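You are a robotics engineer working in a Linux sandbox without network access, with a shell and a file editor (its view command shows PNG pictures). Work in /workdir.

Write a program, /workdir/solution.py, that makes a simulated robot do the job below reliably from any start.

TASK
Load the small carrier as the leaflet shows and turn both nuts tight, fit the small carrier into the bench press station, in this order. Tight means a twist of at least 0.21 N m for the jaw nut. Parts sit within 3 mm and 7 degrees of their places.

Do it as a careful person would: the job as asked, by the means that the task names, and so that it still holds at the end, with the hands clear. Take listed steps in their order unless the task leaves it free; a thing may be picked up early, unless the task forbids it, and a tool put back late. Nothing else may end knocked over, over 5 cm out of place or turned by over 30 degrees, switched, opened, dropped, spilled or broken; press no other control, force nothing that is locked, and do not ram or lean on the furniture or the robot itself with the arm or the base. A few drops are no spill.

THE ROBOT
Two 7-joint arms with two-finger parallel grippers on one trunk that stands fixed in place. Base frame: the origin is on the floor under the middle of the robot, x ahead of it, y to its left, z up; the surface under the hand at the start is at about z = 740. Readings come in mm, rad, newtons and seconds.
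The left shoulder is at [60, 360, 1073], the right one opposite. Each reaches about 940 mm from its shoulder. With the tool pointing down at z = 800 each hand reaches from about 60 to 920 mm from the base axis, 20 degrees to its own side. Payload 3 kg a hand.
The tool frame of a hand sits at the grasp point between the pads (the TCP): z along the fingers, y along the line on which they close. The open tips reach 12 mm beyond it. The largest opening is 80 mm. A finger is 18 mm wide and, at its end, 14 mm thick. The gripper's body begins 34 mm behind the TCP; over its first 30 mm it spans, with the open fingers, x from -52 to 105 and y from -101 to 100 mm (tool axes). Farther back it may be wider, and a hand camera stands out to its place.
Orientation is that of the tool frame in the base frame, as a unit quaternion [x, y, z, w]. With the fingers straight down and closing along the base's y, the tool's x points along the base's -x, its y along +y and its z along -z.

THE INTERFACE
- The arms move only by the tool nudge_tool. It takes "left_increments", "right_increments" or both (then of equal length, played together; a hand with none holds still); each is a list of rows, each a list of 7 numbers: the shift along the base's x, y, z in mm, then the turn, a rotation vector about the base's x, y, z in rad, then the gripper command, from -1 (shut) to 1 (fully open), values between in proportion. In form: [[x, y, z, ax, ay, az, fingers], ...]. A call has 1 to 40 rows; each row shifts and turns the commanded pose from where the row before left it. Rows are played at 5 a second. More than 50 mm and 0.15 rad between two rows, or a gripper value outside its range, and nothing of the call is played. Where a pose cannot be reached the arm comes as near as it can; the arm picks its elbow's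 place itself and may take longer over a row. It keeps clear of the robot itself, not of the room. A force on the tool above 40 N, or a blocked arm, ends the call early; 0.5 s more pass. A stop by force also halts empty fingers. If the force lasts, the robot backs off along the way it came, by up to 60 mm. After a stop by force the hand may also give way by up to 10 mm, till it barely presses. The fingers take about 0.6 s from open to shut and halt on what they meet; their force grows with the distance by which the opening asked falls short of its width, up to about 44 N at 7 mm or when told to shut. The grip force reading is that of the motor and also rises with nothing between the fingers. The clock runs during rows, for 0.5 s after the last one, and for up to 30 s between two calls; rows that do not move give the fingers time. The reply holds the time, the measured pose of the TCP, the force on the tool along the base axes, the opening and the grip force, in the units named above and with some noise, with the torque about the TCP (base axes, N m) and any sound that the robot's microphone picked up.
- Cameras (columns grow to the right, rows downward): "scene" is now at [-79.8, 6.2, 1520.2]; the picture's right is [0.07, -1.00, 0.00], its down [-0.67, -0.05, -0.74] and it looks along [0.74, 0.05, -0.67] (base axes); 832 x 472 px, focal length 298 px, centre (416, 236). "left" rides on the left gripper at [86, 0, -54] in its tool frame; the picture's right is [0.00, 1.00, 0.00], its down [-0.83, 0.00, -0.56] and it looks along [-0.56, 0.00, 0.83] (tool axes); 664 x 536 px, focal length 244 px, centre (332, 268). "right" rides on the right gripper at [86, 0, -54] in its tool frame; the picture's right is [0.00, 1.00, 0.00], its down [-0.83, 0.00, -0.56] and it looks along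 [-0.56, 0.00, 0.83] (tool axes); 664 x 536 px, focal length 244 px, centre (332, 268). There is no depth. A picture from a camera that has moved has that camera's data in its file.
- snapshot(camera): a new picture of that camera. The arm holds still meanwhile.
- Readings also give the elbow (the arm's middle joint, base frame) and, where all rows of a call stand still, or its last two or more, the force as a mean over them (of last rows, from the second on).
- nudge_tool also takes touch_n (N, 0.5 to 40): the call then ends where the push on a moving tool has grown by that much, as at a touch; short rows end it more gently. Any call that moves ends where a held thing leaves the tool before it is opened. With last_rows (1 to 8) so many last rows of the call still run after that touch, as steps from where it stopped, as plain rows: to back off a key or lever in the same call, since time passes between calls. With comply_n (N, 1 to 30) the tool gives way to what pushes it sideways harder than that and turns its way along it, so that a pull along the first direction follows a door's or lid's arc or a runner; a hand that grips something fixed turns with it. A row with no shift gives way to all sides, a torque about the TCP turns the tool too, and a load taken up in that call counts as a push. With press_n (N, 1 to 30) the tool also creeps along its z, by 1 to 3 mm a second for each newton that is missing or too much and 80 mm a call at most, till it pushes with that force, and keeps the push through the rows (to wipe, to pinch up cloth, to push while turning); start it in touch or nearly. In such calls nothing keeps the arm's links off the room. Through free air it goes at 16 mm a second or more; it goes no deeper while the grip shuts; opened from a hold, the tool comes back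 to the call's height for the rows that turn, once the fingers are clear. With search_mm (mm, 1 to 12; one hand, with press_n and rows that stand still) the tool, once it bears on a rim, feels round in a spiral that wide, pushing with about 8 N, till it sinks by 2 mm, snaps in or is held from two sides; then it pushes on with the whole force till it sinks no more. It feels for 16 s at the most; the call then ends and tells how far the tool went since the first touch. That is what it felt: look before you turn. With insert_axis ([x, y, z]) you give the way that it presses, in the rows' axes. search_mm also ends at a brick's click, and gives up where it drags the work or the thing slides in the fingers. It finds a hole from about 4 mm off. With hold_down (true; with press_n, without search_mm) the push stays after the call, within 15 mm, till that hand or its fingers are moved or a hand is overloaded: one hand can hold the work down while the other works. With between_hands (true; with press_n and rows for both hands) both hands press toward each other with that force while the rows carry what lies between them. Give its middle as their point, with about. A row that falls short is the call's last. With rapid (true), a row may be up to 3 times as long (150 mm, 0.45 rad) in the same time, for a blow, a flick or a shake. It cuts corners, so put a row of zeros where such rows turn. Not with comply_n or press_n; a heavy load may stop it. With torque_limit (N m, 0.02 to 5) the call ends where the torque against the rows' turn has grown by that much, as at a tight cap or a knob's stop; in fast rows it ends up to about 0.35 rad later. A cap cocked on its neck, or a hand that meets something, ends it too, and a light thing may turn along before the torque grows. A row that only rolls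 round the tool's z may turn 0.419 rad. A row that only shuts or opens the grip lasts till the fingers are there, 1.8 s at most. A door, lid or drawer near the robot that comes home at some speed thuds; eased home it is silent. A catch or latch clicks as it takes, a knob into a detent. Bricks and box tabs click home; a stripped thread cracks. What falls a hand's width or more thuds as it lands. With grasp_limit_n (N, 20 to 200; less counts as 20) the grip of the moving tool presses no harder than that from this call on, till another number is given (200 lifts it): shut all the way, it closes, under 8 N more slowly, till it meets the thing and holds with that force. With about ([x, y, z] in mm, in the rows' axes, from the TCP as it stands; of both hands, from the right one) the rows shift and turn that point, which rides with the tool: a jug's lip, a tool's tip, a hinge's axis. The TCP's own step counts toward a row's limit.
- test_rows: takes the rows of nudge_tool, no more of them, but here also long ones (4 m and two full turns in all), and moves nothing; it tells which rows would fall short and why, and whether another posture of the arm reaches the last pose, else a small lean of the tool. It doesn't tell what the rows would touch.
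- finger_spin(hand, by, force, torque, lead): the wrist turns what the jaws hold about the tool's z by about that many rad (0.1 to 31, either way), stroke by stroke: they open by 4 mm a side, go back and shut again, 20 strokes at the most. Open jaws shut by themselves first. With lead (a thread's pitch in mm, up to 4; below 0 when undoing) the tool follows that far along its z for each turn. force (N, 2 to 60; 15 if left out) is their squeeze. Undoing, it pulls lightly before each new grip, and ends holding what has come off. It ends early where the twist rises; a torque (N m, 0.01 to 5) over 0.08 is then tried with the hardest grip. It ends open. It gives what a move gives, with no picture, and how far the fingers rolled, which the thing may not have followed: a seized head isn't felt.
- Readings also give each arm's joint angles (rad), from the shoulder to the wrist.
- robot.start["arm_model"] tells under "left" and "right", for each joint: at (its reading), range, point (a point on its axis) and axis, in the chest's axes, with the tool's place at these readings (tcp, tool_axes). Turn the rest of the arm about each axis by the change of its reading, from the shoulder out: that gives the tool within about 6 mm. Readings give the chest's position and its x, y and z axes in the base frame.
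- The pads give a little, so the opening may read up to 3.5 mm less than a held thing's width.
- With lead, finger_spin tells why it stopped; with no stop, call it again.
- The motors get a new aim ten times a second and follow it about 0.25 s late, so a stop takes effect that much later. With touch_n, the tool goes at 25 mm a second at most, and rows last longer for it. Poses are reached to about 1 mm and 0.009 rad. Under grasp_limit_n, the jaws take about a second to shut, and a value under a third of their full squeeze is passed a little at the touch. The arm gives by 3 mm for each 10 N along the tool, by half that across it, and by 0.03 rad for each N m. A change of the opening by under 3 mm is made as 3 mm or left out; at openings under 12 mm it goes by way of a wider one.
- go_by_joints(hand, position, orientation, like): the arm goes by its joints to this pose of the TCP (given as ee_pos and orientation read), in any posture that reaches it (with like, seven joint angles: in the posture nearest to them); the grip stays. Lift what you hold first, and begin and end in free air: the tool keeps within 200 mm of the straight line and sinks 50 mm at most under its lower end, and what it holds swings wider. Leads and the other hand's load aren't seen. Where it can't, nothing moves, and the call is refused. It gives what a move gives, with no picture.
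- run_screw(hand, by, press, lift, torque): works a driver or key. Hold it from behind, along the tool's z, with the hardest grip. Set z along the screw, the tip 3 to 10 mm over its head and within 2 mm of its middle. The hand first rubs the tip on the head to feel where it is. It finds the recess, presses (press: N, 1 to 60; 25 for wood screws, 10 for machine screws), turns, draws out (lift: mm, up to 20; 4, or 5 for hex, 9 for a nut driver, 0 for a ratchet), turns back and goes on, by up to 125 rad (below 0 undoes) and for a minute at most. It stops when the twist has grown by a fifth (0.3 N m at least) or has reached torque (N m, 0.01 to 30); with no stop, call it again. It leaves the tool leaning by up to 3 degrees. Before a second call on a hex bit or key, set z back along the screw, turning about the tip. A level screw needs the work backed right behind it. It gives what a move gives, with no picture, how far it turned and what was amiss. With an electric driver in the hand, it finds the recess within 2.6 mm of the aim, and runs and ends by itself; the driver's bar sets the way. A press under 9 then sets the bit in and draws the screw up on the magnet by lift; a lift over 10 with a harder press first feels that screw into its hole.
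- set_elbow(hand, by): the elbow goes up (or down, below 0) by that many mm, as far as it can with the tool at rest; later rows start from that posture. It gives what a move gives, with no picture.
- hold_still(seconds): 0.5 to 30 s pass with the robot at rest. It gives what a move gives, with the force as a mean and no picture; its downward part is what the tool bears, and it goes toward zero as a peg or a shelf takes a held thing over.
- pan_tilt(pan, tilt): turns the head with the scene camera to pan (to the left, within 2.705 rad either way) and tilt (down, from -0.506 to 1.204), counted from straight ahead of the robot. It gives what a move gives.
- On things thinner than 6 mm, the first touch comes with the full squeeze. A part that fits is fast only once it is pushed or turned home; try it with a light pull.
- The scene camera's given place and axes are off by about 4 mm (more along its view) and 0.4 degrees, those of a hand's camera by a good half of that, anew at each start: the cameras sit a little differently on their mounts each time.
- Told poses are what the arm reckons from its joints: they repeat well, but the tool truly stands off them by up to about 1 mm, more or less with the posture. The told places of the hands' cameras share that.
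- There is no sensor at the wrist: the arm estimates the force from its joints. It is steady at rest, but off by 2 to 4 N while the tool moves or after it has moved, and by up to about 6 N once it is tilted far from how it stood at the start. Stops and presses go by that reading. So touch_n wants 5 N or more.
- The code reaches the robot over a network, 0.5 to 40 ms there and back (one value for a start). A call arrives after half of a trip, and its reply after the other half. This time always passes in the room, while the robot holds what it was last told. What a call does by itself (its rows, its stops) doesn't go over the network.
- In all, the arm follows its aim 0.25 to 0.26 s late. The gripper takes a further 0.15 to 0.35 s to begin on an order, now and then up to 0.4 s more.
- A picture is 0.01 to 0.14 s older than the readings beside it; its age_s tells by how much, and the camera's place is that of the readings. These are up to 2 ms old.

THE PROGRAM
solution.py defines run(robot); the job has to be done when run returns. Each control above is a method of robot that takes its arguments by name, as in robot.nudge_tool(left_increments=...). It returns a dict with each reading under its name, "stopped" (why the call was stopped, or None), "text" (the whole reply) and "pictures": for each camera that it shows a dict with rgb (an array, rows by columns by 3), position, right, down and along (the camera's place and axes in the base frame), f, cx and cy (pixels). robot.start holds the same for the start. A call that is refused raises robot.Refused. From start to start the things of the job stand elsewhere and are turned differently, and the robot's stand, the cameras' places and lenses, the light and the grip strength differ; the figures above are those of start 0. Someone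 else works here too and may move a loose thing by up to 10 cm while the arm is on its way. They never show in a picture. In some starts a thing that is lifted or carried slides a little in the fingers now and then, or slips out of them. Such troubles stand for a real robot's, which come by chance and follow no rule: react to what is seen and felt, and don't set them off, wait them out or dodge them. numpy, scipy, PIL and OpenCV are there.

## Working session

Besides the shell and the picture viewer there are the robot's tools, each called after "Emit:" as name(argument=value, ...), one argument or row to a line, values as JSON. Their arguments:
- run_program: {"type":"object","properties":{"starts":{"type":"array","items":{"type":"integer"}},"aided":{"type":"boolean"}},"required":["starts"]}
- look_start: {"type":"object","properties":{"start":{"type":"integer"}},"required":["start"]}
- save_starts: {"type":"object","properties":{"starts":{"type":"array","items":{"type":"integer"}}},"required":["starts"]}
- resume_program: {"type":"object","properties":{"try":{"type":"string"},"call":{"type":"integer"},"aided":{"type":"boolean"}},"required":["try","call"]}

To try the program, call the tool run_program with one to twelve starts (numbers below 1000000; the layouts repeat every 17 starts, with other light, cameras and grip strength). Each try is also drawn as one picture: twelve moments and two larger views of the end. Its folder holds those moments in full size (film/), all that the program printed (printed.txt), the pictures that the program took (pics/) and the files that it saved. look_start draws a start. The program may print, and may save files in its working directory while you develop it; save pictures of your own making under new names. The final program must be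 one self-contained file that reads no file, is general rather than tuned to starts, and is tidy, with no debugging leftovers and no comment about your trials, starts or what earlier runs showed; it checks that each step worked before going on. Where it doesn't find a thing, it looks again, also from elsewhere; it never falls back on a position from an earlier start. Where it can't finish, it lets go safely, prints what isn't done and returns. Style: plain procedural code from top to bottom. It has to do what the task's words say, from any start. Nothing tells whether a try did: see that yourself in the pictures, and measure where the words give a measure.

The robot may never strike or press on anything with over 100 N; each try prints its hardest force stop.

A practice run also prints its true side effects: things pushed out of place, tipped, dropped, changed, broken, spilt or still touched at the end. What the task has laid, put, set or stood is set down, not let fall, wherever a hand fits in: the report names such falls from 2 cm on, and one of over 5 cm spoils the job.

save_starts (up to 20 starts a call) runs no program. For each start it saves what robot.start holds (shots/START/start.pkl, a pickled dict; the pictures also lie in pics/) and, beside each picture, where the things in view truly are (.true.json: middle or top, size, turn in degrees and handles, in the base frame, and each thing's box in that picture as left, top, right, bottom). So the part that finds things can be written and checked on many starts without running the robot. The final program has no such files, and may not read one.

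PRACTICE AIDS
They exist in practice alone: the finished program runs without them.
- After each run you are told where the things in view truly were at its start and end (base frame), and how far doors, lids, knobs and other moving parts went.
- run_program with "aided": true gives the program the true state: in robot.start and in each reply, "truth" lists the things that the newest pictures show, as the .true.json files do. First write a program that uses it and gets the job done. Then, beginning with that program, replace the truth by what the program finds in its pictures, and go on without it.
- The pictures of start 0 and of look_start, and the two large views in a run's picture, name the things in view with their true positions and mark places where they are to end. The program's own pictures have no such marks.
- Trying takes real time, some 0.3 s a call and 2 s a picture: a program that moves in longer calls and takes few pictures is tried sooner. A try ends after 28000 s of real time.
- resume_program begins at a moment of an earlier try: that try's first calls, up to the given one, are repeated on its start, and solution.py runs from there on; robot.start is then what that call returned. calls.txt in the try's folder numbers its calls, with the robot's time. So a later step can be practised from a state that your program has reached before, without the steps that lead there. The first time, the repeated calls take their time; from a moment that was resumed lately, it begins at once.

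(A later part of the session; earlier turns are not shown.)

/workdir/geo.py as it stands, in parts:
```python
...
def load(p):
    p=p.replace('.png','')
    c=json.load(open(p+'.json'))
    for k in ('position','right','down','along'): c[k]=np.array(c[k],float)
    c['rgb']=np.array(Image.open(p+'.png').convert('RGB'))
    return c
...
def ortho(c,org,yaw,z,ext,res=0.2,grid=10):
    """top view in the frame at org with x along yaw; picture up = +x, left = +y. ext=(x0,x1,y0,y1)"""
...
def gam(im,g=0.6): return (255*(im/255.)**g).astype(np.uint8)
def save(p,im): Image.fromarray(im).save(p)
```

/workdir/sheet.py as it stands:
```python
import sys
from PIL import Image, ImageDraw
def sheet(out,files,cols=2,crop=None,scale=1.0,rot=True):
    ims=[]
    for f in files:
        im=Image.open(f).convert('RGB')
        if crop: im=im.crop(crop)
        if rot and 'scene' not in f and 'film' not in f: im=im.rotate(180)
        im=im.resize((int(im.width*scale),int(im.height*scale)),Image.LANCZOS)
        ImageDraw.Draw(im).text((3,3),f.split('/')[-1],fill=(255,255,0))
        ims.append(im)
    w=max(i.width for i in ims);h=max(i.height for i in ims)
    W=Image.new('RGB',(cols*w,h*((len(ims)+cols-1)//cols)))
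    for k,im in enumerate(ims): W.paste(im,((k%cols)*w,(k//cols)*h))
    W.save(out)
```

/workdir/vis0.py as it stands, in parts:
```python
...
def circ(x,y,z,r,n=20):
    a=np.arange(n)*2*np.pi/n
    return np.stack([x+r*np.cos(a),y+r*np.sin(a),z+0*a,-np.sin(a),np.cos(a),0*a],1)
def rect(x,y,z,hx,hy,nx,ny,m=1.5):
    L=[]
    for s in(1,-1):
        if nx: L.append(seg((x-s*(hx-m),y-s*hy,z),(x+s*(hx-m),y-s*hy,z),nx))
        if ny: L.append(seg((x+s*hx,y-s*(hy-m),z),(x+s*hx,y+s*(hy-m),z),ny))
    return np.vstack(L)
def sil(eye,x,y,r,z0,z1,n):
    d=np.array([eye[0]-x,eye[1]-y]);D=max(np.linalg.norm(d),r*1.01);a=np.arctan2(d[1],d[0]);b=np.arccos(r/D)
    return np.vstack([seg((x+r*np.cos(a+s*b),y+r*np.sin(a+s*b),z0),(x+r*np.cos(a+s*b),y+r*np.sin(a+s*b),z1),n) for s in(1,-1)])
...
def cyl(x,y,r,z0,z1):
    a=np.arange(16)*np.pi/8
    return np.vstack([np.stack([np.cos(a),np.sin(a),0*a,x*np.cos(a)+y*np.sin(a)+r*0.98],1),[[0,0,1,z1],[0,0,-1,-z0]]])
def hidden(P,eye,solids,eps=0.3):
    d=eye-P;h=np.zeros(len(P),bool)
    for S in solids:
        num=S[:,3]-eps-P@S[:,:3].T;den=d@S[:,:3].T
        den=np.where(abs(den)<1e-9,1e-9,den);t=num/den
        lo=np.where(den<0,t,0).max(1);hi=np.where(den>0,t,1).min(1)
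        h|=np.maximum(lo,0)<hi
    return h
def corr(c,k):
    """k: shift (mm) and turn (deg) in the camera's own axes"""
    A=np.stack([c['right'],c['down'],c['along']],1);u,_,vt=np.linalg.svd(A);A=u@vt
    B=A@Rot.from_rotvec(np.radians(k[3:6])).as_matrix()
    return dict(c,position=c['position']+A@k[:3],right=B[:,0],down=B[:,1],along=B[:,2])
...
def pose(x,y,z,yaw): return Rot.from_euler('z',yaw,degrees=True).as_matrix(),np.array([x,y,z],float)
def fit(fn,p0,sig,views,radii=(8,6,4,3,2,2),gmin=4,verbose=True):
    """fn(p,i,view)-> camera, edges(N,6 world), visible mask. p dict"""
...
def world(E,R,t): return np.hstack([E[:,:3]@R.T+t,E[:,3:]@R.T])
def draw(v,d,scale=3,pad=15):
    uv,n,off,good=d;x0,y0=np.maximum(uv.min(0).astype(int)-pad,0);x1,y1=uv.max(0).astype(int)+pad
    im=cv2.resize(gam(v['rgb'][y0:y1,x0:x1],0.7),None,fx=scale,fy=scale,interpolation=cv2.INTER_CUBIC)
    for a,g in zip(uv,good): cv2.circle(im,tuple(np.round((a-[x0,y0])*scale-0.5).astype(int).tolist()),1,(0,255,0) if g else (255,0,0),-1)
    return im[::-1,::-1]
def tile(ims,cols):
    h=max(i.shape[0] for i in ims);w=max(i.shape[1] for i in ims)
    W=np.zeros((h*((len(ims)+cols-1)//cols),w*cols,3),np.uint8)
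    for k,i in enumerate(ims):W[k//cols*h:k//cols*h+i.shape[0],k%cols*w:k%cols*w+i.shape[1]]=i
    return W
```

Emit:
run_program(
  starts=[0,1,3,4,5,6,7,8,9,10,11,12],
  aided=true,
)

```text
start 0: the program ran to its end; ended at 75 s after 64 calls; force stops 0; side effects: none; picture: runs/006_start0/film.png
truly, at the start (base frame, mm): small carrier middle [701.0, 57.0, 789.0], turned -58.0 degrees; carrier dowel middle [657.0, 482.0, 757.0], turned -95.0 degrees; side plate middle [715.0, 452.0, 767.0], turned -95.0 degrees; carrier dowel middle [654.0, 437.0, 757.0], turned -95.0 degrees; side plate middle [707.0, 352.0, 767.0], turned -95.0 degrees; nylon pad middle [811.0, 332.0, 758.0], turned -95.0 degrees; finned head middle [821.0, 456.0, 781.0], turned -95.0 degrees; clamp jaw middle [803.0, -202.0, 763.0], turned -89.0 degrees; short guide middle [675.0, -137.0, 764.0], turned -89.0 degrees; guide drift middle [676.0, -225.0, 761.0], turned -89.0 degrees; short guide middle [675.0, -181.0, 764.0], turned -89.0 degrees; guide drift middle [676.0, -269.0, 761.0], turned -89.0 degrees; jaw nut middle [735.0, -162.0, 765.0], turned -89.0 degrees; jaw nut middle [736.0, -242.0, 765.0], turned -89.0 degrees; bench press station top [910.0, 90.0, 770.0], turned -90.0 degrees; jaw board middle [741.0, -202.0, 752.0], turned -89.0 degrees
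truly, at the end (base frame, mm): small carrier middle [701.0, 57.0, 789.0], turned -58.0 degrees; carrier dowel middle [657.0, 482.0, 757.0], turned -95.0 degrees; side plate middle [715.0, 452.0, 767.0], turned -95.0 degrees; carrier dowel middle [654.0, 437.0, 757.0], turned -95.0 degrees; side plate middle [707.0, 352.0, 767.0], turned -95.0 degrees; nylon pad middle [811.0, 332.0, 758.0], turned -95.0 degrees; finned head middle [821.0, 456.0, 781.0], turned -95.0 degrees; clamp jaw middle [803.0, -202.0, 763.0], turned -89.0 degrees; short guide middle [675.0, -137.0, 764.0], turned -89.0 degrees; guide drift middle [676.0, -225.0, 761.0], turned -89.0 degrees; short guide middle [675.0, -181.0, 764.0], turned -89.0 degrees; guide drift middle [676.0, -269.0, 761.0], turned -89.0 degrees; jaw nut middle [735.0, -162.0, 765.0], turned -89.0 degrees; jaw nut middle [736.0, -242.0, 765.0], turned -89.0 degrees; bench press station top [910.0, 90.0, 770.0], turned -90.0 degrees; jaw board middle [741.0, -202.0, 752.0], turned -89.0 degrees
NEW after small carrier head board [756. 399. 747.] -95.0 0 had []
NEW after nylon pad carrier leaflet [1045.  455.  873.] -86.0 0 had []

start 1: the program ran to its end; ended at 74 s after 64 calls; force stops 0; side effects: none; picture: runs/006_start1/film.png
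truly, at the start (base frame, mm): small carrier middle [653.0, 122.0, 789.0], turned -89.0 degrees; carrier dowel middle [652.0, 483.0, 757.0], turned -105.0 degrees; side plate middle [703.0, 444.0, 767.0], turned -105.0 degrees; carrier dowel middle [640.0, 440.0, 757.0], turned -105.0 degrees; side plate middle [678.0, 347.0, 767.0], turned -105.0 degrees; nylon pad middle [777.0, 309.0, 758.0], turned -105.0 degrees; finned head middle [808.0, 429.0, 781.0], turned -105.0 degrees; clamp jaw middle [769.0, -145.0, 763.0], turned -107.0 degrees; short guide middle [667.0, -44.0, 764.0], turned -107.0 degrees; guide drift middle [641.0, -128.0, 761.0], turned -107.0 degrees; short guide middle [654.0, -86.0, 764.0], turned -107.0 degrees; guide drift middle [628.0, -170.0, 761.0], turned -107.0 degrees; jaw nut middle [717.0, -87.0, 765.0], turned -107.0 degrees; jaw nut middle [693.0, -163.0, 765.0], turned -107.0 degrees; bench press station top [910.0, 90.0, 770.0], turned -90.0 degrees; jaw board middle [710.0, -127.0, 752.0], turned -107.0 degrees
truly, at the end (base frame, mm): small carrier middle [653.0, 122.0, 789.0], turned -89.0 degrees; carrier dowel middle [652.0, 483.0, 757.0], turned -105.0 degrees; side plate middle [703.0, 444.0, 767.0], turned -105.0 degrees; carrier dowel middle [640.0, 440.0, 757.0], turned -105.0 degrees; side plate middle [678.0, 347.0, 767.0], turned -105.0 degrees; nylon pad middle [777.0, 309.0, 758.0], turned -105.0 degrees; finned head middle [808.0, 429.0, 781.0], turned -105.0 degrees; clamp jaw middle [769.0, -145.0, 763.0], turned -107.0 degrees; short guide middle [667.0, -44.0, 764.0], turned -107.0 degrees; guide drift middle [641.0, -128.0, 761.0], turned -107.0 degrees; short guide middle [654.0, -86.0, 764.0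], turned -107.0 degrees; guide drift middle [628.0, -170.0, 761.0], turned -107.0 degrees; jaw nut middle [717.0, -87.0, 765.0], turned -107.0 degrees; jaw nut middle [693.0, -163.0, 765.0], turned -107.0 degrees; bench press station top [910.0, 90.0, 770.0], turned -90.0 degrees; jaw board middle [710.0, -127.0, 752.0], turned -107.0 degrees
NEW after small carrier head board [734. 384. 747.] -105.0 0 had []
NEW after nylon pad carrier leaflet [1004.  497.  873.] -90.0 0 had []

start 3: the program ran to its end; ended at 72 s after 64 calls; force stops 0; side effects: none; picture: runs/006_start3/film.png
truly, at the start (base frame, mm): small carrier middle [668.0, 92.0, 789.0], turned -86.0 degrees; carrier dowel middle [648.0, 437.0, 757.0], turned -98.0 degrees; side plate middle [705.0, 405.0, 767.0], turned -98.0 degrees; carrier dowel middle [642.0, 393.0, 757.0], turned -98.0 degrees; side plate middle [691.0, 305.0, 767.0], turned -98.0 degrees; nylon pad middle [794.0, 280.0, 758.0], turned -98.0 degrees; finned head middle [810.0, 402.0, 781.0], turned -98.0 degrees; clamp jaw middle [743.0, -135.0, 763.0], turned -98.0 degrees; short guide middle [626.0, -52.0, 764.0], turned -98.0 degrees; guide drift middle [614.0, -139.0, 761.0], turned -98.0 degrees; short guide middle [620.0, -95.0, 764.0], turned -98.0 degrees; guide drift middle [608.0, -182.0, 761.0], turned -98.0 degrees; jaw nut middle [682.0, -86.0, 765.0], turned -98.0 degrees; jaw nut middle [671.0, -165.0, 765.0], turned -98.0 degrees; bench press station top [910.0, 90.0, 770.0], turned -90.0 degrees; jaw board middle [681.0, -126.0, 752.0], turned -98.0 degrees
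truly, at the end (base frame, mm): small carrier middle [668.0, 92.0, 789.0], turned -86.0 degrees; carrier dowel middle [648.0, 437.0, 757.0], turned -98.0 degrees; side plate middle [705.0, 405.0, 767.0], turned -98.0 degrees; carrier dowel middle [642.0, 393.0, 757.0], turned -98.0 degrees; side plate middle [691.0, 305.0, 767.0], turned -98.0 degrees; nylon pad middle [794.0, 280.0, 758.0], turned -98.0 degrees; finned head middle [810.0, 402.0, 781.0], turned -98.0 degrees; clamp jaw middle [743.0, -135.0, 763.0], turned -98.0 degrees; short guide middle [626.0, -52.0, 764.0], turned -98.0 degrees; guide drift middle [614.0, -139.0, 761.0], turned -98.0 degrees; short guide middle [620.0, -95.0, 764.0], turned -98.0 degrees; guide drift middle [608.0, -182.0, 761.0], turned -98.0 degrees; jaw nut middle [682.0, -86.0, 765.0], turned -98.0 degrees; jaw nut middle [671.0, -165.0, 765.0], turned -98.0 degrees; bench press station top [910.0, 90.0, 770.0], turned -90.0 degrees; jaw board middle [681.0, -126.0, 752.0], turned -98.0 degrees
NEW after small carrier head board [743. 349. 747.] -98.0 0 had []
NEW after nylon pad carrier leaflet [1043.  485.  873.] -81.0 0 had []

start 4: the program ran to its end; ended at 75 s after 64 calls; force stops 0; side effects: none; picture: runs/006_start4/film.png
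truly, at the start (base frame, mm): small carrier middle [673.0, 50.0, 789.0], turned -93.0 degrees; carrier dowel middle [595.0, 427.0, 757.0], turned -99.0 degrees; side plate middle [651.0, 393.0, 767.0], turned -99.0 degrees; carrier dowel middle [588.0, 382.0, 757.0], turned -99.0 degrees; side plate middle [635.0, 294.0, 767.0], turned -99.0 degrees; nylon pad middle [737.0, 265.0, 758.0], turned -99.0 degrees; finned head middle [756.0, 388.0, 781.0], turned -99.0 degrees; clamp jaw middle [736.0, -151.0, 763.0], turned -92.0 degrees; short guide middle [611.0, -80.0, 764.0], turned -92.0 degrees; guide drift middle [608.0, -168.0, 761.0], turned -92.0 degrees; short guide middle [610.0, -124.0, 764.0], turned -92.0 degrees; guide drift middle [606.0, -212.0, 761.0], turned -92.0 degrees; jaw nut middle [670.0, -108.0, 765.0], turned -92.0 degrees; jaw nut middle [667.0, -188.0, 765.0], turned -92.0 degrees; bench press station top [910.0, 90.0, 770.0], turned -90.0 degrees; jaw board middle [674.0, -148.0, 752.0], turned -92.0 degrees
truly, at the end (base frame, mm): small carrier middle [673.0, 50.0, 789.0], turned -93.0 degrees; carrier dowel middle [595.0, 427.0, 757.0], turned -99.0 degrees; side plate middle [651.0, 393.0, 767.0], turned -99.0 degrees; carrier dowel middle [588.0, 382.0, 757.0], turned -99.0 degrees; side plate middle [635.0, 294.0, 767.0], turned -99.0 degrees; nylon pad middle [737.0, 265.0, 758.0], turned -99.0 degrees; finned head middle [756.0, 388.0, 781.0], turned -99.0 degrees; clamp jaw middle [736.0, -151.0, 763.0], turned -92.0 degrees; short guide middle [611.0, -80.0, 764.0], turned -92.0 degrees; guide drift middle [608.0, -168.0, 761.0], turned -92.0 degrees; short guide middle [610.0, -124.0, 764.0], turned -92.0 degrees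; guide drift middle [606.0, -212.0, 761.0], turned -92.0 degrees; jaw nut middle [670.0, -108.0, 765.0], turned -92.0 degrees; jaw nut middle [667.0, -188.0, 765.0], turned -92.0 degrees; bench press station top [910.0, 90.0, 770.0], turned -90.0 degrees; jaw board middle [674.0, -148.0, 752.0], turned -92.0 degrees
NEW after small carrier head board [687. 336. 747.] -99.0 0 had []
NEW after nylon pad carrier leaflet [981. 514. 873.] -90.0 0 had []

start 5: the program ran to its end; ended at 73 s after 64 calls; force stops 0; side effects: none; picture: runs/006_start5/film.png
truly, at the start (base frame, mm): small carrier middle [723.0, 83.0, 789.0], turned -92.0 degrees; carrier dowel middle [657.0, 506.0, 757.0], turned -115.0 degrees; side plate middle [701.0, 458.0, 767.0], turned -115.0 degrees; carrier dowel middle [638.0, 465.0, 757.0], turned -115.0 degrees; side plate middle [659.0, 367.0, 767.0], turned -115.0 degrees; nylon pad middle [749.0, 312.0, 758.0], turned -115.0 degrees; finned head middle [801.0, 425.0, 781.0], turned -115.0 degrees; clamp jaw middle [778.0, -120.0, 763.0], turned -67.0 degrees; short guide middle [635.0, -108.0, 764.0], turned -67.0 degrees; guide drift middle [669.0, -190.0, 761.0], turned -67.0 degrees; short guide middle [652.0, -149.0, 764.0], turned -67.0 degrees; guide drift middle [687.0, -230.0, 761.0], turned -67.0 degrees; jaw nut middle [701.0, -109.0, 765.0], turned -67.0 degrees; jaw nut middle [732.0, -183.0, 765.0], turned -67.0 degrees; bench press station top [910.0, 90.0, 770.0], turned -90.0 degrees; jaw board middle [721.0, -144.0, 752.0], turned -67.0 degrees
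truly, at the end (base frame, mm): small carrier middle [723.0, 83.0, 789.0], turned -92.0 degrees; carrier dowel middle [657.0, 506.0, 757.0], turned -115.0 degrees; side plate middle [701.0, 458.0, 767.0], turned -115.0 degrees; carrier dowel middle [638.0, 465.0, 757.0], turned -115.0 degrees; side plate middle [659.0, 367.0, 767.0], turned -115.0 degrees; nylon pad middle [749.0, 312.0, 758.0], turned -115.0 degrees; finned head middle [801.0, 425.0, 781.0], turned -115.0 degrees; clamp jaw middle [778.0, -120.0, 763.0], turned -67.0 degrees; short guide middle [635.0, -108.0, 764.0], turned -67.0 degrees; guide drift middle [669.0, -190.0, 761.0], turned -67.0 degrees; short guide middle [652.0, -149.0, 764.0], turned -67.0 degrees; guide drift middle [687.0, -230.0, 761.0], turned -67.0 degrees; jaw nut middle [701.0, -109.0, 765.0], turned -67.0 degrees; jaw nut middle [732.0, -183.0, 765.0], turned -67.0 degrees; bench press station top [910.0, 90.0, 770.0], turned -90.0 degrees; jaw board middle [721.0, -144.0, 752.0], turned -67.0 degrees
NEW after small carrier head board [721. 394. 747.] -115.0 0 had []

start 6: the program ran to its end; ended at 73 s after 64 calls; force stops 0; side effects: none; picture: runs/006_start6/film.png
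truly, at the start (base frame, mm): small carrier middle [711.0, 85.0, 789.0], turned -107.0 degrees; carrier dowel middle [668.0, 512.0, 757.0], turned -107.0 degrees; side plate middle [718.0, 471.0, 767.0], turned -107.0 degrees; side plate middle [689.0, 375.0, 767.0], turned -107.0 degrees; nylon pad middle [786.0, 333.0, 758.0], turned -107.0 degrees; finned head middle [822.0, 451.0, 781.0], turned -107.0 degrees; clamp jaw middle [775.0, -143.0, 763.0], turned -58.0 degrees; short guide middle [632.0, -153.0, 764.0], turned -58.0 degrees; guide drift middle [678.0, -228.0, 761.0], turned -58.0 degrees; short guide middle [655.0, -191.0, 764.0], turned -58.0 degrees; guide drift middle [702.0, -266.0, 761.0], turned -58.0 degrees; jaw nut middle [697.0, -144.0, 765.0], turned -58.0 degrees; jaw nut middle [739.0, -212.0, 765.0], turned -58.0 degrees; bench press station top [910.0, 90.0, 770.0], turned -90.0 degrees; jaw board middle [722.0, -175.0, 752.0], turned -58.0 degrees
truly, at the end (base frame, mm): small carrier middle [711.0, 85.0, 789.0], turned -107.0 degrees; carrier dowel middle [668.0, 512.0, 757.0], turned -107.0 degrees; side plate middle [718.0, 471.0, 767.0], turned -107.0 degrees; carrier dowel middle [655.0, 469.0, 757.0], turned -107.0 degrees; side plate middle [689.0, 375.0, 767.0], turned -107.0 degrees; nylon pad middle [786.0, 333.0, 758.0], turned -107.0 degrees; finned head middle [822.0, 451.0, 781.0], turned -107.0 degrees; clamp jaw middle [775.0, -143.0, 763.0], turned -58.0 degrees; short guide middle [632.0, -153.0, 764.0], turned -58.0 degrees; guide drift middle [678.0, -228.0, 761.0], turned -58.0 degrees; short guide middle [655.0, -191.0, 764.0], turned -58.0 degrees; guide drift middle [702.0, -266.0, 761.0], turned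 -58.0 degrees; jaw nut middle [697.0, -144.0, 765.0], turned -58.0 degrees; jaw nut middle [739.0, -212.0, 765.0], turned -58.0 degrees; bench press station top [910.0, 90.0, 770.0], turned -90.0 degrees; jaw board middle [722.0, -175.0, 752.0], turned -58.0 degrees
NEW after small carrier head board [747. 410. 747.] -107.0 0 had []
NEW after nylon pad carrier leaflet [1064.  482.  873.] -88.0 0 had []

start 7: the program ran to its end; ended at 71 s after 64 calls; force stops 0; side effects: none; picture: runs/006_start7/film.png
truly, at the start (base frame, mm): small carrier middle [720.0, 102.0, 789.0], turned -118.0 degrees; carrier dowel middle [596.0, 465.0, 757.0], turned -95.0 degrees; side plate middle [654.0, 435.0, 767.0], turned -95.0 degrees; carrier dowel middle [593.0, 420.0, 757.0], turned -95.0 degrees; side plate middle [646.0, 335.0, 767.0], turned -95.0 degrees; nylon pad middle [749.0, 314.0, 758.0], turned -95.0 degrees; finned head middle [760.0, 438.0, 781.0], turned -95.0 degrees; clamp jaw middle [797.0, -175.0, 763.0], turned -102.0 degrees; short guide middle [687.0, -84.0, 764.0], turned -102.0 degrees; guide drift middle [668.0, -170.0, 761.0], turned -102.0 degrees; short guide middle [678.0, -127.0, 764.0], turned -102.0 degrees; guide drift middle [659.0, -213.0, 761.0], turned -102.0 degrees; jaw nut middle [740.0, -122.0, 765.0], turned -102.0 degrees; jaw nut middle [723.0, -200.0, 765.0], turned -102.0 degrees; bench press station top [910.0, 90.0, 770.0], turned -90.0 degrees; head board middle [695.0, 381.0, 747.0], turned -95.0 degrees
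truly, at the end (base frame, mm): small carrier middle [720.0, 102.0, 789.0], turned -118.0 degrees; carrier dowel middle [596.0, 465.0, 757.0], turned -95.0 degrees; side plate middle [654.0, 435.0, 767.0], turned -95.0 degrees; carrier dowel middle [593.0, 420.0, 757.0], turned -95.0 degrees; side plate middle [646.0, 335.0, 767.0], turned -95.0 degrees; nylon pad middle [749.0, 314.0, 758.0], turned -95.0 degrees; finned head middle [760.0, 438.0, 781.0], turned -95.0 degrees; clamp jaw middle [797.0, -175.0, 763.0], turned -102.0 degrees; short guide middle [687.0, -84.0, 764.0], turned -102.0 degrees; guide drift middle [668.0, -170.0, 761.0], turned -102.0 degrees; short guide middle [678.0, -127.0, 764.0], turned -102.0 degrees; guide drift middle [659.0, -213.0, 761.0], turned -102.0 degrees; jaw nut middle [740.0, -122.0, 765.0], turned -102.0 degrees; jaw nut middle [723.0, -200.0, 765.0], turned -102.0 degrees; bench press station top [910.0, 90.0, 770.0], turned -90.0 degrees; jaw board middle [736.0, -162.0, 752.0], turned -102.0 degrees
NEW after nylon pad carrier leaflet [1006.  474.  873.] -94.0 0 had []

start 8: the program crashed; ended at 0 s after 1 calls; force stops 0; side effects: none; picture: runs/006_start8/film.png
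truly, at the start (base frame, mm): small carrier middle [677.0, 41.0, 789.0], turned -93.0 degrees; carrier dowel middle [615.0, 440.0, 757.0], turned -73.0 degrees; side plate middle [679.0, 433.0, 767.0], turned -73.0 degrees; carrier dowel middle [628.0, 397.0, 757.0], turned -73.0 degrees; side plate middle [708.0, 337.0, 767.0], turned -73.0 degrees; nylon pad middle [812.0, 356.0, 758.0], turned -73.0 degrees; finned head middle [776.0, 475.0, 781.0], turned -73.0 degrees; clamp jaw middle [873.0, -209.0, 763.0], turned -112.0 degrees; short guide middle [779.0, -101.0, 764.0], turned -112.0 degrees; guide drift middle [746.0, -183.0, 761.0], turned -112.0 degrees; short guide middle [763.0, -142.0, 764.0], turned -112.0 degrees; guide drift middle [730.0, -224.0, 761.0], turned -112.0 degrees; jaw nut middle [825.0, -147.0, 765.0], turned -112.0 degrees; jaw nut middle [796.0, -222.0, 765.0], turned -112.0 degrees; bench press station top [910.0, 90.0, 770.0], turned -90.0 degrees; head board middle [737.0, 398.0, 747.0], turned -73.0 degrees
truly, at the end (base frame, mm): small carrier middle [677.0, 41.0, 789.0], turned -93.0 degrees; carrier dowel middle [615.0, 440.0, 757.0], turned -73.0 degrees; side plate middle [679.0, 433.0, 767.0], turned -73.0 degrees; carrier dowel middle [628.0, 397.0, 757.0], turned -73.0 degrees; side plate middle [708.0, 337.0, 767.0], turned -73.0 degrees; nylon pad middle [812.0, 356.0, 758.0], turned -73.0 degrees; finned head middle [776.0, 475.0, 781.0], turned -73.0 degrees; clamp jaw middle [873.0, -209.0, 763.0], turned -112.0 degrees; short guide middle [779.0, -101.0, 764.0], turned -112.0 degrees; guide drift middle [746.0, -183.0, 761.0], turned -112.0 degrees; short guide middle [763.0, -142.0, 764.0], turned -112.0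 degrees; guide drift middle [730.0, -224.0, 761.0], turned -112.0 degrees; jaw nut middle [825.0, -147.0, 765.0], turned -112.0 degrees; jaw nut middle [796.0, -222.0, 765.0], turned -112.0 degrees; bench press station top [910.0, 90.0, 770.0], turned -90.0 degrees; head board middle [737.0, 398.0, 747.0], turned -73.0 degrees
Traceback (most recent call last):
  File "solution.py", line 61, in run
    go('right',[690,-200,960],Ry(14)@DOWN); snap('right'); note('')
    ~~^^^^^^^^^^^^^^^^^^^^^^^^^^^^^^^^^^^^
  File "solution.py", line 34, in go
    nudge(h,rows[i:i+39]+[[0]*6+[S.g[h]]],**k)
    ~~~~~^^^^^^^^^^^^^^^^^^^^^^^^^^^^^^^^^^^^^
  File "solution.py", line 18, in nudge
    S.r=S.robot.nudge_tool(**{h+'_increments':[[float(x) for x in r] for r in rows]},**k)
        ~~~~~~~~~~~~~~~~~~^^^^^^^^^^^^^^^^^^^^^^^^^^^^^^^^^^^^^^^^^^^^^^^^^^^^^^^^^^^^^^^
Refused: 1.0025 is not a number from -1 to 1

start 9: the program ran to its end; ended at 70 s after 64 calls; force stops 0; side effects: none; picture: runs/006_start9/film.png
truly, at the start (base frame, mm): small carrier middle [707.0, 99.0, 789.0], turned -114.0 degrees; carrier dowel middle [602.0, 453.0, 757.0], turned -94.0 degrees; side plate middle [660.0, 424.0, 767.0], turned -94.0 degrees; carrier dowel middle [599.0, 408.0, 757.0], turned -94.0 degrees; side plate middle [654.0, 325.0, 767.0], turned -94.0 degrees; nylon pad middle [758.0, 306.0, 758.0], turned -94.0 degrees; finned head middle [766.0, 429.0, 781.0], turned -94.0 degrees; clamp jaw middle [852.0, -150.0, 763.0], turned -85.0 degrees; short guide middle [720.0, -95.0, 764.0], turned -85.0 degrees; guide drift middle [727.0, -182.0, 761.0], turned -85.0 degrees; short guide middle [723.0, -138.0, 764.0], turned -85.0 degrees; guide drift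 middle [730.0, -226.0, 761.0], turned -85.0 degrees; jaw nut middle [782.0, -116.0, 765.0], turned -85.0 degrees; jaw nut middle [788.0, -195.0, 765.0], turned -85.0 degrees; bench press station top [910.0, 90.0, 770.0], turned -90.0 degrees; jaw board middle [790.0, -155.0, 752.0], turned -85.0 degrees
truly, at the end (base frame, mm): small carrier middle [707.0, 99.0, 789.0], turned -114.0 degrees; carrier dowel middle [602.0, 453.0, 757.0], turned -94.0 degrees; side plate middle [660.0, 424.0, 767.0], turned -94.0 degrees; carrier dowel middle [599.0, 408.0, 757.0], turned -94.0 degrees; side plate middle [654.0, 325.0, 767.0], turned -94.0 degrees; nylon pad middle [758.0, 306.0, 758.0], turned -94.0 degrees; finned head middle [766.0, 429.0, 781.0], turned -94.0 degrees; clamp jaw middle [852.0, -150.0, 763.0], turned -85.0 degrees; short guide middle [720.0, -95.0, 764.0], turned -85.0 degrees; guide drift middle [727.0, -182.0, 761.0], turned -85.0 degrees; short guide middle [723.0, -138.0, 764.0], turned -85.0 degrees; guide drift middle [730.0, -226.0, 761.0], turned -85.0 degrees; jaw nut middle [782.0, -116.0, 765.0], turned -85.0 degrees; jaw nut middle [788.0, -195.0, 765.0], turned -85.0 degrees; bench press station top [910.0, 90.0, 770.0], turned -90.0 degrees; jaw board middle [790.0, -155.0, 752.0], turned -85.0 degrees

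start 10: the program ran to its end; ended at 72 s after 64 calls; force stops 0; side effects: none; picture: runs/006_start10/film.png
truly, at the start (base frame, mm): small carrier middle [741.0, 86.0, 789.0], turned -81.0 degrees; carrier dowel middle [620.0, 402.0, 757.0], turned -74.0 degrees; side plate middle [685.0, 395.0, 767.0], turned -74.0 degrees; carrier dowel middle [632.0, 359.0, 757.0], turned -74.0 degrees; side plate middle [712.0, 298.0, 767.0], turned -74.0 degrees; nylon pad middle [816.0, 316.0, 758.0], turned -74.0 degrees; finned head middle [782.0, 435.0, 781.0], turned -74.0 degrees; clamp jaw middle [832.0, -147.0, 763.0], turned -87.0 degrees; short guide middle [702.0, -88.0, 764.0], turned -87.0 degrees; guide drift middle [707.0, -176.0, 761.0], turned -87.0 degrees; short guide middle [704.0, -132.0, 764.0], turned -87.0 degrees; guide drift middle [709.0, -220.0, 761.0], turned -87.0 degrees; jaw nut middle [763.0, -111.0, 765.0], turned -87.0 degrees; jaw nut middle [767.0, -191.0, 765.0], turned -87.0 degrees; bench press station top [910.0, 90.0, 770.0], turned -90.0 degrees; jaw board middle [770.0, -151.0, 752.0], turned -87.0 degrees
truly, at the end (base frame, mm): small carrier middle [741.0, 86.0, 789.0], turned -81.0 degrees; carrier dowel middle [620.0, 402.0, 757.0], turned -74.0 degrees; side plate middle [685.0, 395.0, 767.0], turned -74.0 degrees; carrier dowel middle [632.0, 359.0, 757.0], turned -74.0 degrees; side plate middle [712.0, 298.0, 767.0], turned -74.0 degrees; nylon pad middle [816.0, 316.0, 758.0], turned -74.0 degrees; finned head middle [782.0, 435.0, 781.0], turned -74.0 degrees; clamp jaw middle [832.0, -147.0, 763.0], turned -87.0 degrees; short guide middle [702.0, -88.0, 764.0], turned -87.0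 degrees; guide drift middle [707.0, -176.0, 761.0], turned -87.0 degrees; short guide middle [704.0, -132.0, 764.0], turned -87.0 degrees; guide drift middle [709.0, -220.0, 761.0], turned -87.0 degrees; jaw nut middle [763.0, -111.0, 765.0], turned -87.0 degrees; jaw nut middle [767.0, -191.0, 765.0], turned -87.0 degrees; bench press station top [910.0, 90.0, 770.0], turned -90.0 degrees; jaw board middle [770.0, -151.0, 752.0], turned -87.0 degrees
NEW after small carrier head board [741. 359. 747.] -74.0 0 had []
NEW after nylon pad carrier leaflet [1030.  518.  873.] -93.0 0 had []

start 11: the program ran to its end; ended at 70 s after 64 calls; force stops 0; side effects: none; picture: runs/006_start11/film.png
truly, at the start (base frame, mm): small carrier middle [716.0, 66.0, 789.0], turned -93.0 degrees; carrier dowel middle [676.0, 452.0, 757.0], turned -104.0 degrees; side plate middle [728.0, 412.0, 767.0], turned -104.0 degrees; carrier dowel middle [665.0, 408.0, 757.0], turned -104.0 degrees; side plate middle [703.0, 316.0, 767.0], turned -104.0 degrees; nylon pad middle [802.0, 278.0, 758.0], turned -104.0 degrees; finned head middle [833.0, 398.0, 781.0], turned -104.0 degrees; clamp jaw middle [859.0, -196.0, 763.0], turned -110.0 degrees; short guide middle [763.0, -90.0, 764.0], turned -110.0 degrees; guide drift middle [733.0, -172.0, 761.0], turned -110.0 degrees; short guide middle [748.0, -131.0, 764.0], turned -110.0 degrees; guide drift middle [718.0, -214.0, 761.0], turned -110.0 degrees; jaw nut middle [810.0, -135.0, 765.0], turned -110.0 degrees; jaw nut middle [783.0, -210.0, 765.0], turned -110.0 degrees; bench press station top [910.0, 90.0, 770.0], turned -90.0 degrees; jaw board middle [801.0, -174.0, 752.0], turned -110.0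 degrees
truly, at the end (base frame, mm): small carrier middle [716.0, 66.0, 789.0], turned -93.0 degrees; carrier dowel middle [676.0, 452.0, 757.0], turned -104.0 degrees; side plate middle [728.0, 412.0, 767.0], turned -104.0 degrees; carrier dowel middle [665.0, 408.0, 757.0], turned -104.0 degrees; side plate middle [703.0, 316.0, 767.0], turned -104.0 degrees; nylon pad middle [802.0, 278.0, 758.0], turned -104.0 degrees; finned head middle [833.0, 398.0, 781.0], turned -104.0 degrees; clamp jaw middle [859.0, -196.0, 763.0], turned -110.0 degrees; short guide middle [763.0, -90.0, 764.0], turned -110.0 degrees; guide drift middle [733.0, -172.0, 761.0], turned -110.0 degrees; short guide middle [748.0, -131.0, 764.0], turned -110.0 degrees; guide drift middle [718.0, -214.0, 761.0], turned -110.0 degrees; jaw nut middle [810.0, -135.0, 765.0], turned -110.0 degrees; jaw nut middle [783.0, -210.0, 765.0], turned -110.0 degrees; bench press station top [910.0, 90.0, 770.0], turned -90.0 degrees; jaw board middle [801.0, -174.0, 752.0], turned -110.0 degrees
NEW after small carrier head board [759. 353. 747.] -104.0 0 had []
NEW after nylon pad carrier leaflet [1037.  518.  873.] -89.0 0 had []

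start 12: the program ran to its end; ended at 73 s after 64 calls; force stops 0; side effects: none; picture: runs/006_start12/film.png
truly, at the start (base frame, mm): small carrier middle [671.0, 99.0, 789.0], turned -103.0 degrees; carrier dowel middle [620.0, 417.0, 757.0], turned -81.0 degrees; side plate middle [684.0, 402.0, 767.0], turned -81.0 degrees; carrier dowel middle [627.0, 373.0, 757.0], turned -81.0 degrees; side plate middle [698.0, 303.0, 767.0], turned -81.0 degrees; nylon pad middle [804.0, 307.0, 758.0], turned -81.0 degrees; finned head middle [786.0, 429.0, 781.0], turned -81.0 degrees; clamp jaw middle [746.0, -119.0, 763.0], turned -83.0 degrees; short guide middle [612.0, -69.0, 764.0], turned -83.0 degrees; guide drift middle [623.0, -156.0, 761.0], turned -83.0 degrees; short guide middle [617.0, -112.0, 764.0], turned -83.0 degrees; guide drift middle [628.0, -200.0, 761.0], turned -83.0 degrees; jaw nut middle [675.0, -87.0, 765.0], turned -83.0 degrees; jaw nut middle [684.0, -167.0, 765.0], turned -83.0 degrees; bench press station top [910.0, 90.0, 770.0], turned -90.0 degrees; jaw board middle [685.0, -126.0, 752.0], turned -83.0 degrees
truly, at the end (base frame, mm): small carrier middle [671.0, 99.0, 789.0], turned -103.0 degrees; carrier dowel middle [620.0, 417.0, 757.0], turned -81.0 degrees; side plate middle [684.0, 402.0, 767.0], turned -81.0 degrees; carrier dowel middle [627.0, 373.0, 757.0], turned -81.0 degrees; side plate middle [698.0, 303.0, 767.0], turned -81.0 degrees; nylon pad middle [804.0, 307.0, 758.0], turned -81.0 degrees; finned head middle [786.0, 429.0, 781.0], turned -81.0 degrees; clamp jaw middle [746.0, -119.0, 763.0], turned -83.0 degrees; short guide middle [612.0, -69.0, 764.0], turned -83.0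 degrees; guide drift middle [623.0, -156.0, 761.0], turned -83.0 degrees; short guide middle [617.0, -112.0, 764.0], turned -83.0 degrees; guide drift middle [628.0, -200.0, 761.0], turned -83.0 degrees; jaw nut middle [675.0, -87.0, 765.0], turned -83.0 degrees; jaw nut middle [684.0, -167.0, 765.0], turned -83.0 degrees; bench press station top [910.0, 90.0, 770.0], turned -90.0 degrees; jaw board middle [685.0, -126.0, 752.0], turned -83.0 degrees
NEW after small carrier head board [736. 359. 747.] -81.0 0 had []
NEW after nylon pad carrier leaflet [1007.  523.  873.] -90.0 0 had []
```

```bash
cd /workdir; ls runs/006_start0/pics/*.png | xargs -n1 basename | tr '\n' ' '; python3 - <<'E'
from sheet import *
import glob
fs=[]
for s in (0,1,4,5,7,10):
    f=[f for f in sorted(glob.glob(f'runs/006_start{s}/pics/*.png')) if '/000' not in f]
    fs+=[f[0],f[1],f[2],f[5]]
sheet('pics/s1.png',fs,4,(132,100,532,400),1.15)
E
```

```text
000_left.png 000_right.png 000_scene.png 002_right.png 004_left.png 007_left.png 008_scene.png 011_left.png 016_left.png 021_left.png 026_left.png 031_left.png 035_left.png 040_left.png 046_right.png 051_right.png 056_right.png 061_right.png 066_right.png 070_right.png 075_right.png 
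```

View /workdir/pics/s1.png

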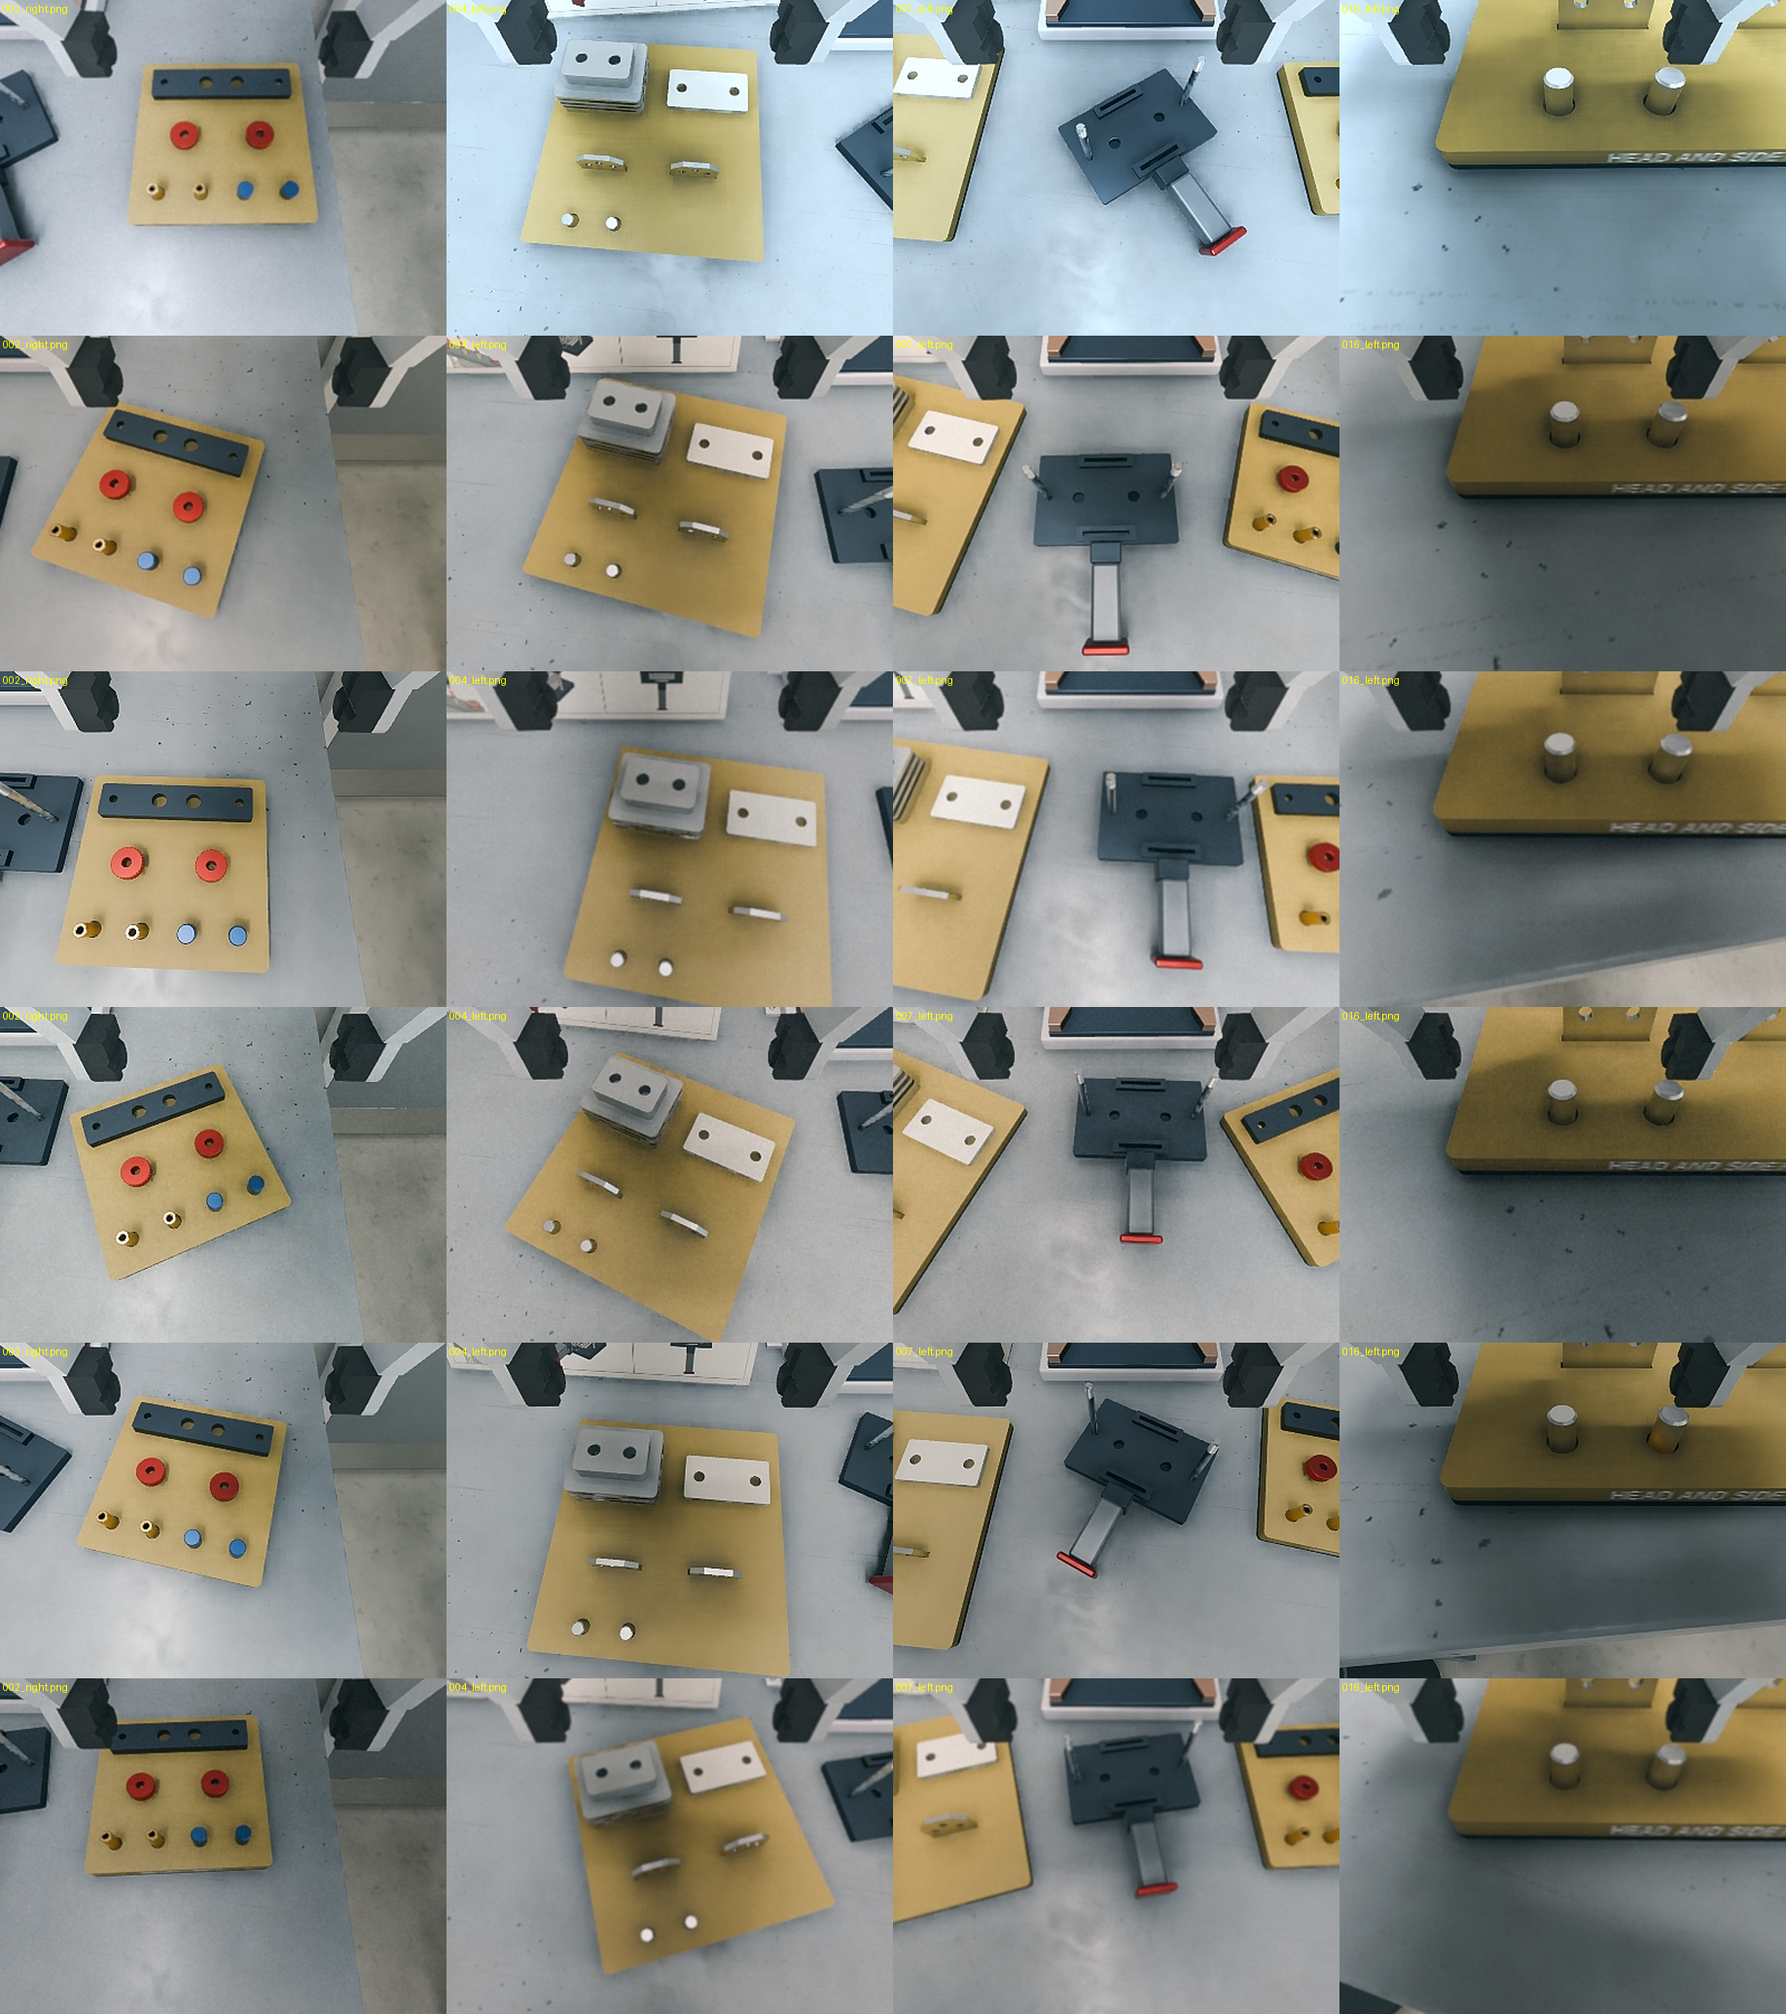

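```bash
cd /workdir; cat > m_jaw.py <<'E'
from vis0 import *
D='runs/004_start2/pics/'
views=[load(D+n+'_right') for n in '049 051 053 056'.split()]
p0=dict(x=647,y=-107,yaw=2,bh=95,jx=62,jy=0,jx2=33.5,jy2=13,jyaw2=1,jhx=18,jhy=80,jz=28,h1=18,r1=8,h2=66,r2=4.7,nx=-5,ny=40,nr=14.5,nz=33,nh=4.5,gx=-65,gz=44,gr=5.3,gi=3.3,gs=6,dz=38,dr=7.3,ds=8,sock=7,k0=0,k1=0,k2=0,k3=0,k4=0,k5=0)
sig={k:2 for k in p0};sig.update(k3=.3,k4=.3,k5=.3,bh=.02,jhy=.05,jz=.05)
for i in range(len(views)):
    for a in'xyz':p0[f'{a}@{i}']=0;sig[f'{a}@{i}']=0.3
    for a in'abc':p0[f'{a}@{i}']=0;sig[f'{a}@{i}']=0.05
def fn(p,i,v,wv):
    c=corr(v,np.array([p['k%d'%j] for j in range(6)]));c=corr(c,np.array([p[f'{a}@{i}'] for a in'xyzabc']))
    R,t=pose(p['x'],p['y'],740,p['yaw']);eye=R.T@(c['position']-t)
    J=[rect(0,0,p['jz'],p['jhx'],p['jhy'],6,30,4)]
    E=[rect(0,0,18,p['bh'],p['bh'],30,30,6)];S=[]
    for s in(1,-1):
        J+=[circ(0,s*p['h1'],p['jz'],p['r1']),circ(0,s*p['h2'],p['jz'],p['r2'])]
        E+=[circ(p['nx'],s*p['ny'],p['nz'],p['nr'],30),circ(p['nx'],s*p['ny'],p['nz'],p['nh'])]
        S+=[cyl(p['nx'],s*p['ny'],14,18,p['nz'])]
    for y in(66,22):
        E+=[circ(p['gx'],y,p['gz'],p['gr']),circ(p['gx'],y,p['gz'],p['gi']),sil(eye,p['gx'],y,p['gs'],22,42,8),circ(p['gx'],y,18,p['sock']),circ(p['gx'],-y,p['dz'],p['dr']),sil(eye,p['gx'],-y,p['ds'],20,36,8)]
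        S+=[cyl(p['gx'],y,5.8,0,p['gz']-1),cyl(p['gx'],-y,7.8,18,p['dz']-1)]
    jp=(p['jx'],p['jy'],0,0) if i==0 else (p['jx2'],p['jy2'],0,p['jyaw2'])
    E=np.vstack(E+[world(np.vstack(J),*pose(*jp))])
    return c,world(E,R,t),~hidden(E[:,:3],eye,S) if wv else None
p,dbg=fit(fn,p0,sig,views,radii=(10,8,6,5,4,4,3,3,2,2,2,2))
save('pics/f1.png',tile([draw(v,d,2) for v,d in zip(views,dbg)],2))
k=np.array([p['k%d'%j] for j in range(6)])
L=lambda n:corr(load(D+n+'_right'),k)
save('pics/o2.png',tile([gam(ortho(L(n),(960,90),0,z,(-90,80,-125,125),0.27),0.8) for n,z in(('059',770),('059',780),('066',770),('066',780))],2))
E
python3 m_jaw.py
```

```text
x=647.35(0.55) y=-106.51(1.42) yaw=1.86(0.10) bh=95.00(0.02) jx=61.86(0.07) jy=-0.20(0.09) jx2=34.41(0.09) jy2=12.73(0.05) jyaw2=1.13(0.07) jhx=18.04(0.04) jhy=80.01(0.05) jz=28.00(0.04) h1=18.11(0.05) r1=7.83(0.04) h2=66.40(0.08) r2=4.42(0.05) nx=-5.61(0.07) ny=39.89(0.04) nr=14.88(0.02) nz=32.97(0.06) nh=4.33(0.03) gx=-64.52(0.05) gz=43.95(0.06) gr=4.37(0.03) gi=3.74(0.03) gs=5.90(0.03) dz=37.48(0.08) dr=7.34(0.04) ds=7.68(0.03) sock=7.39(0.04) k0=-0.60(1.42) k1=0.84(0.45) k2=3.28(0.34) k3=-0.20(0.03) k4=0.44(0.07) k5=0.04(0.08)
[(535, 0.87, 0.36), (327, 0.56, 0.43), (517, 0.65, 0.42), (501, 0.91, 0.38)]
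```

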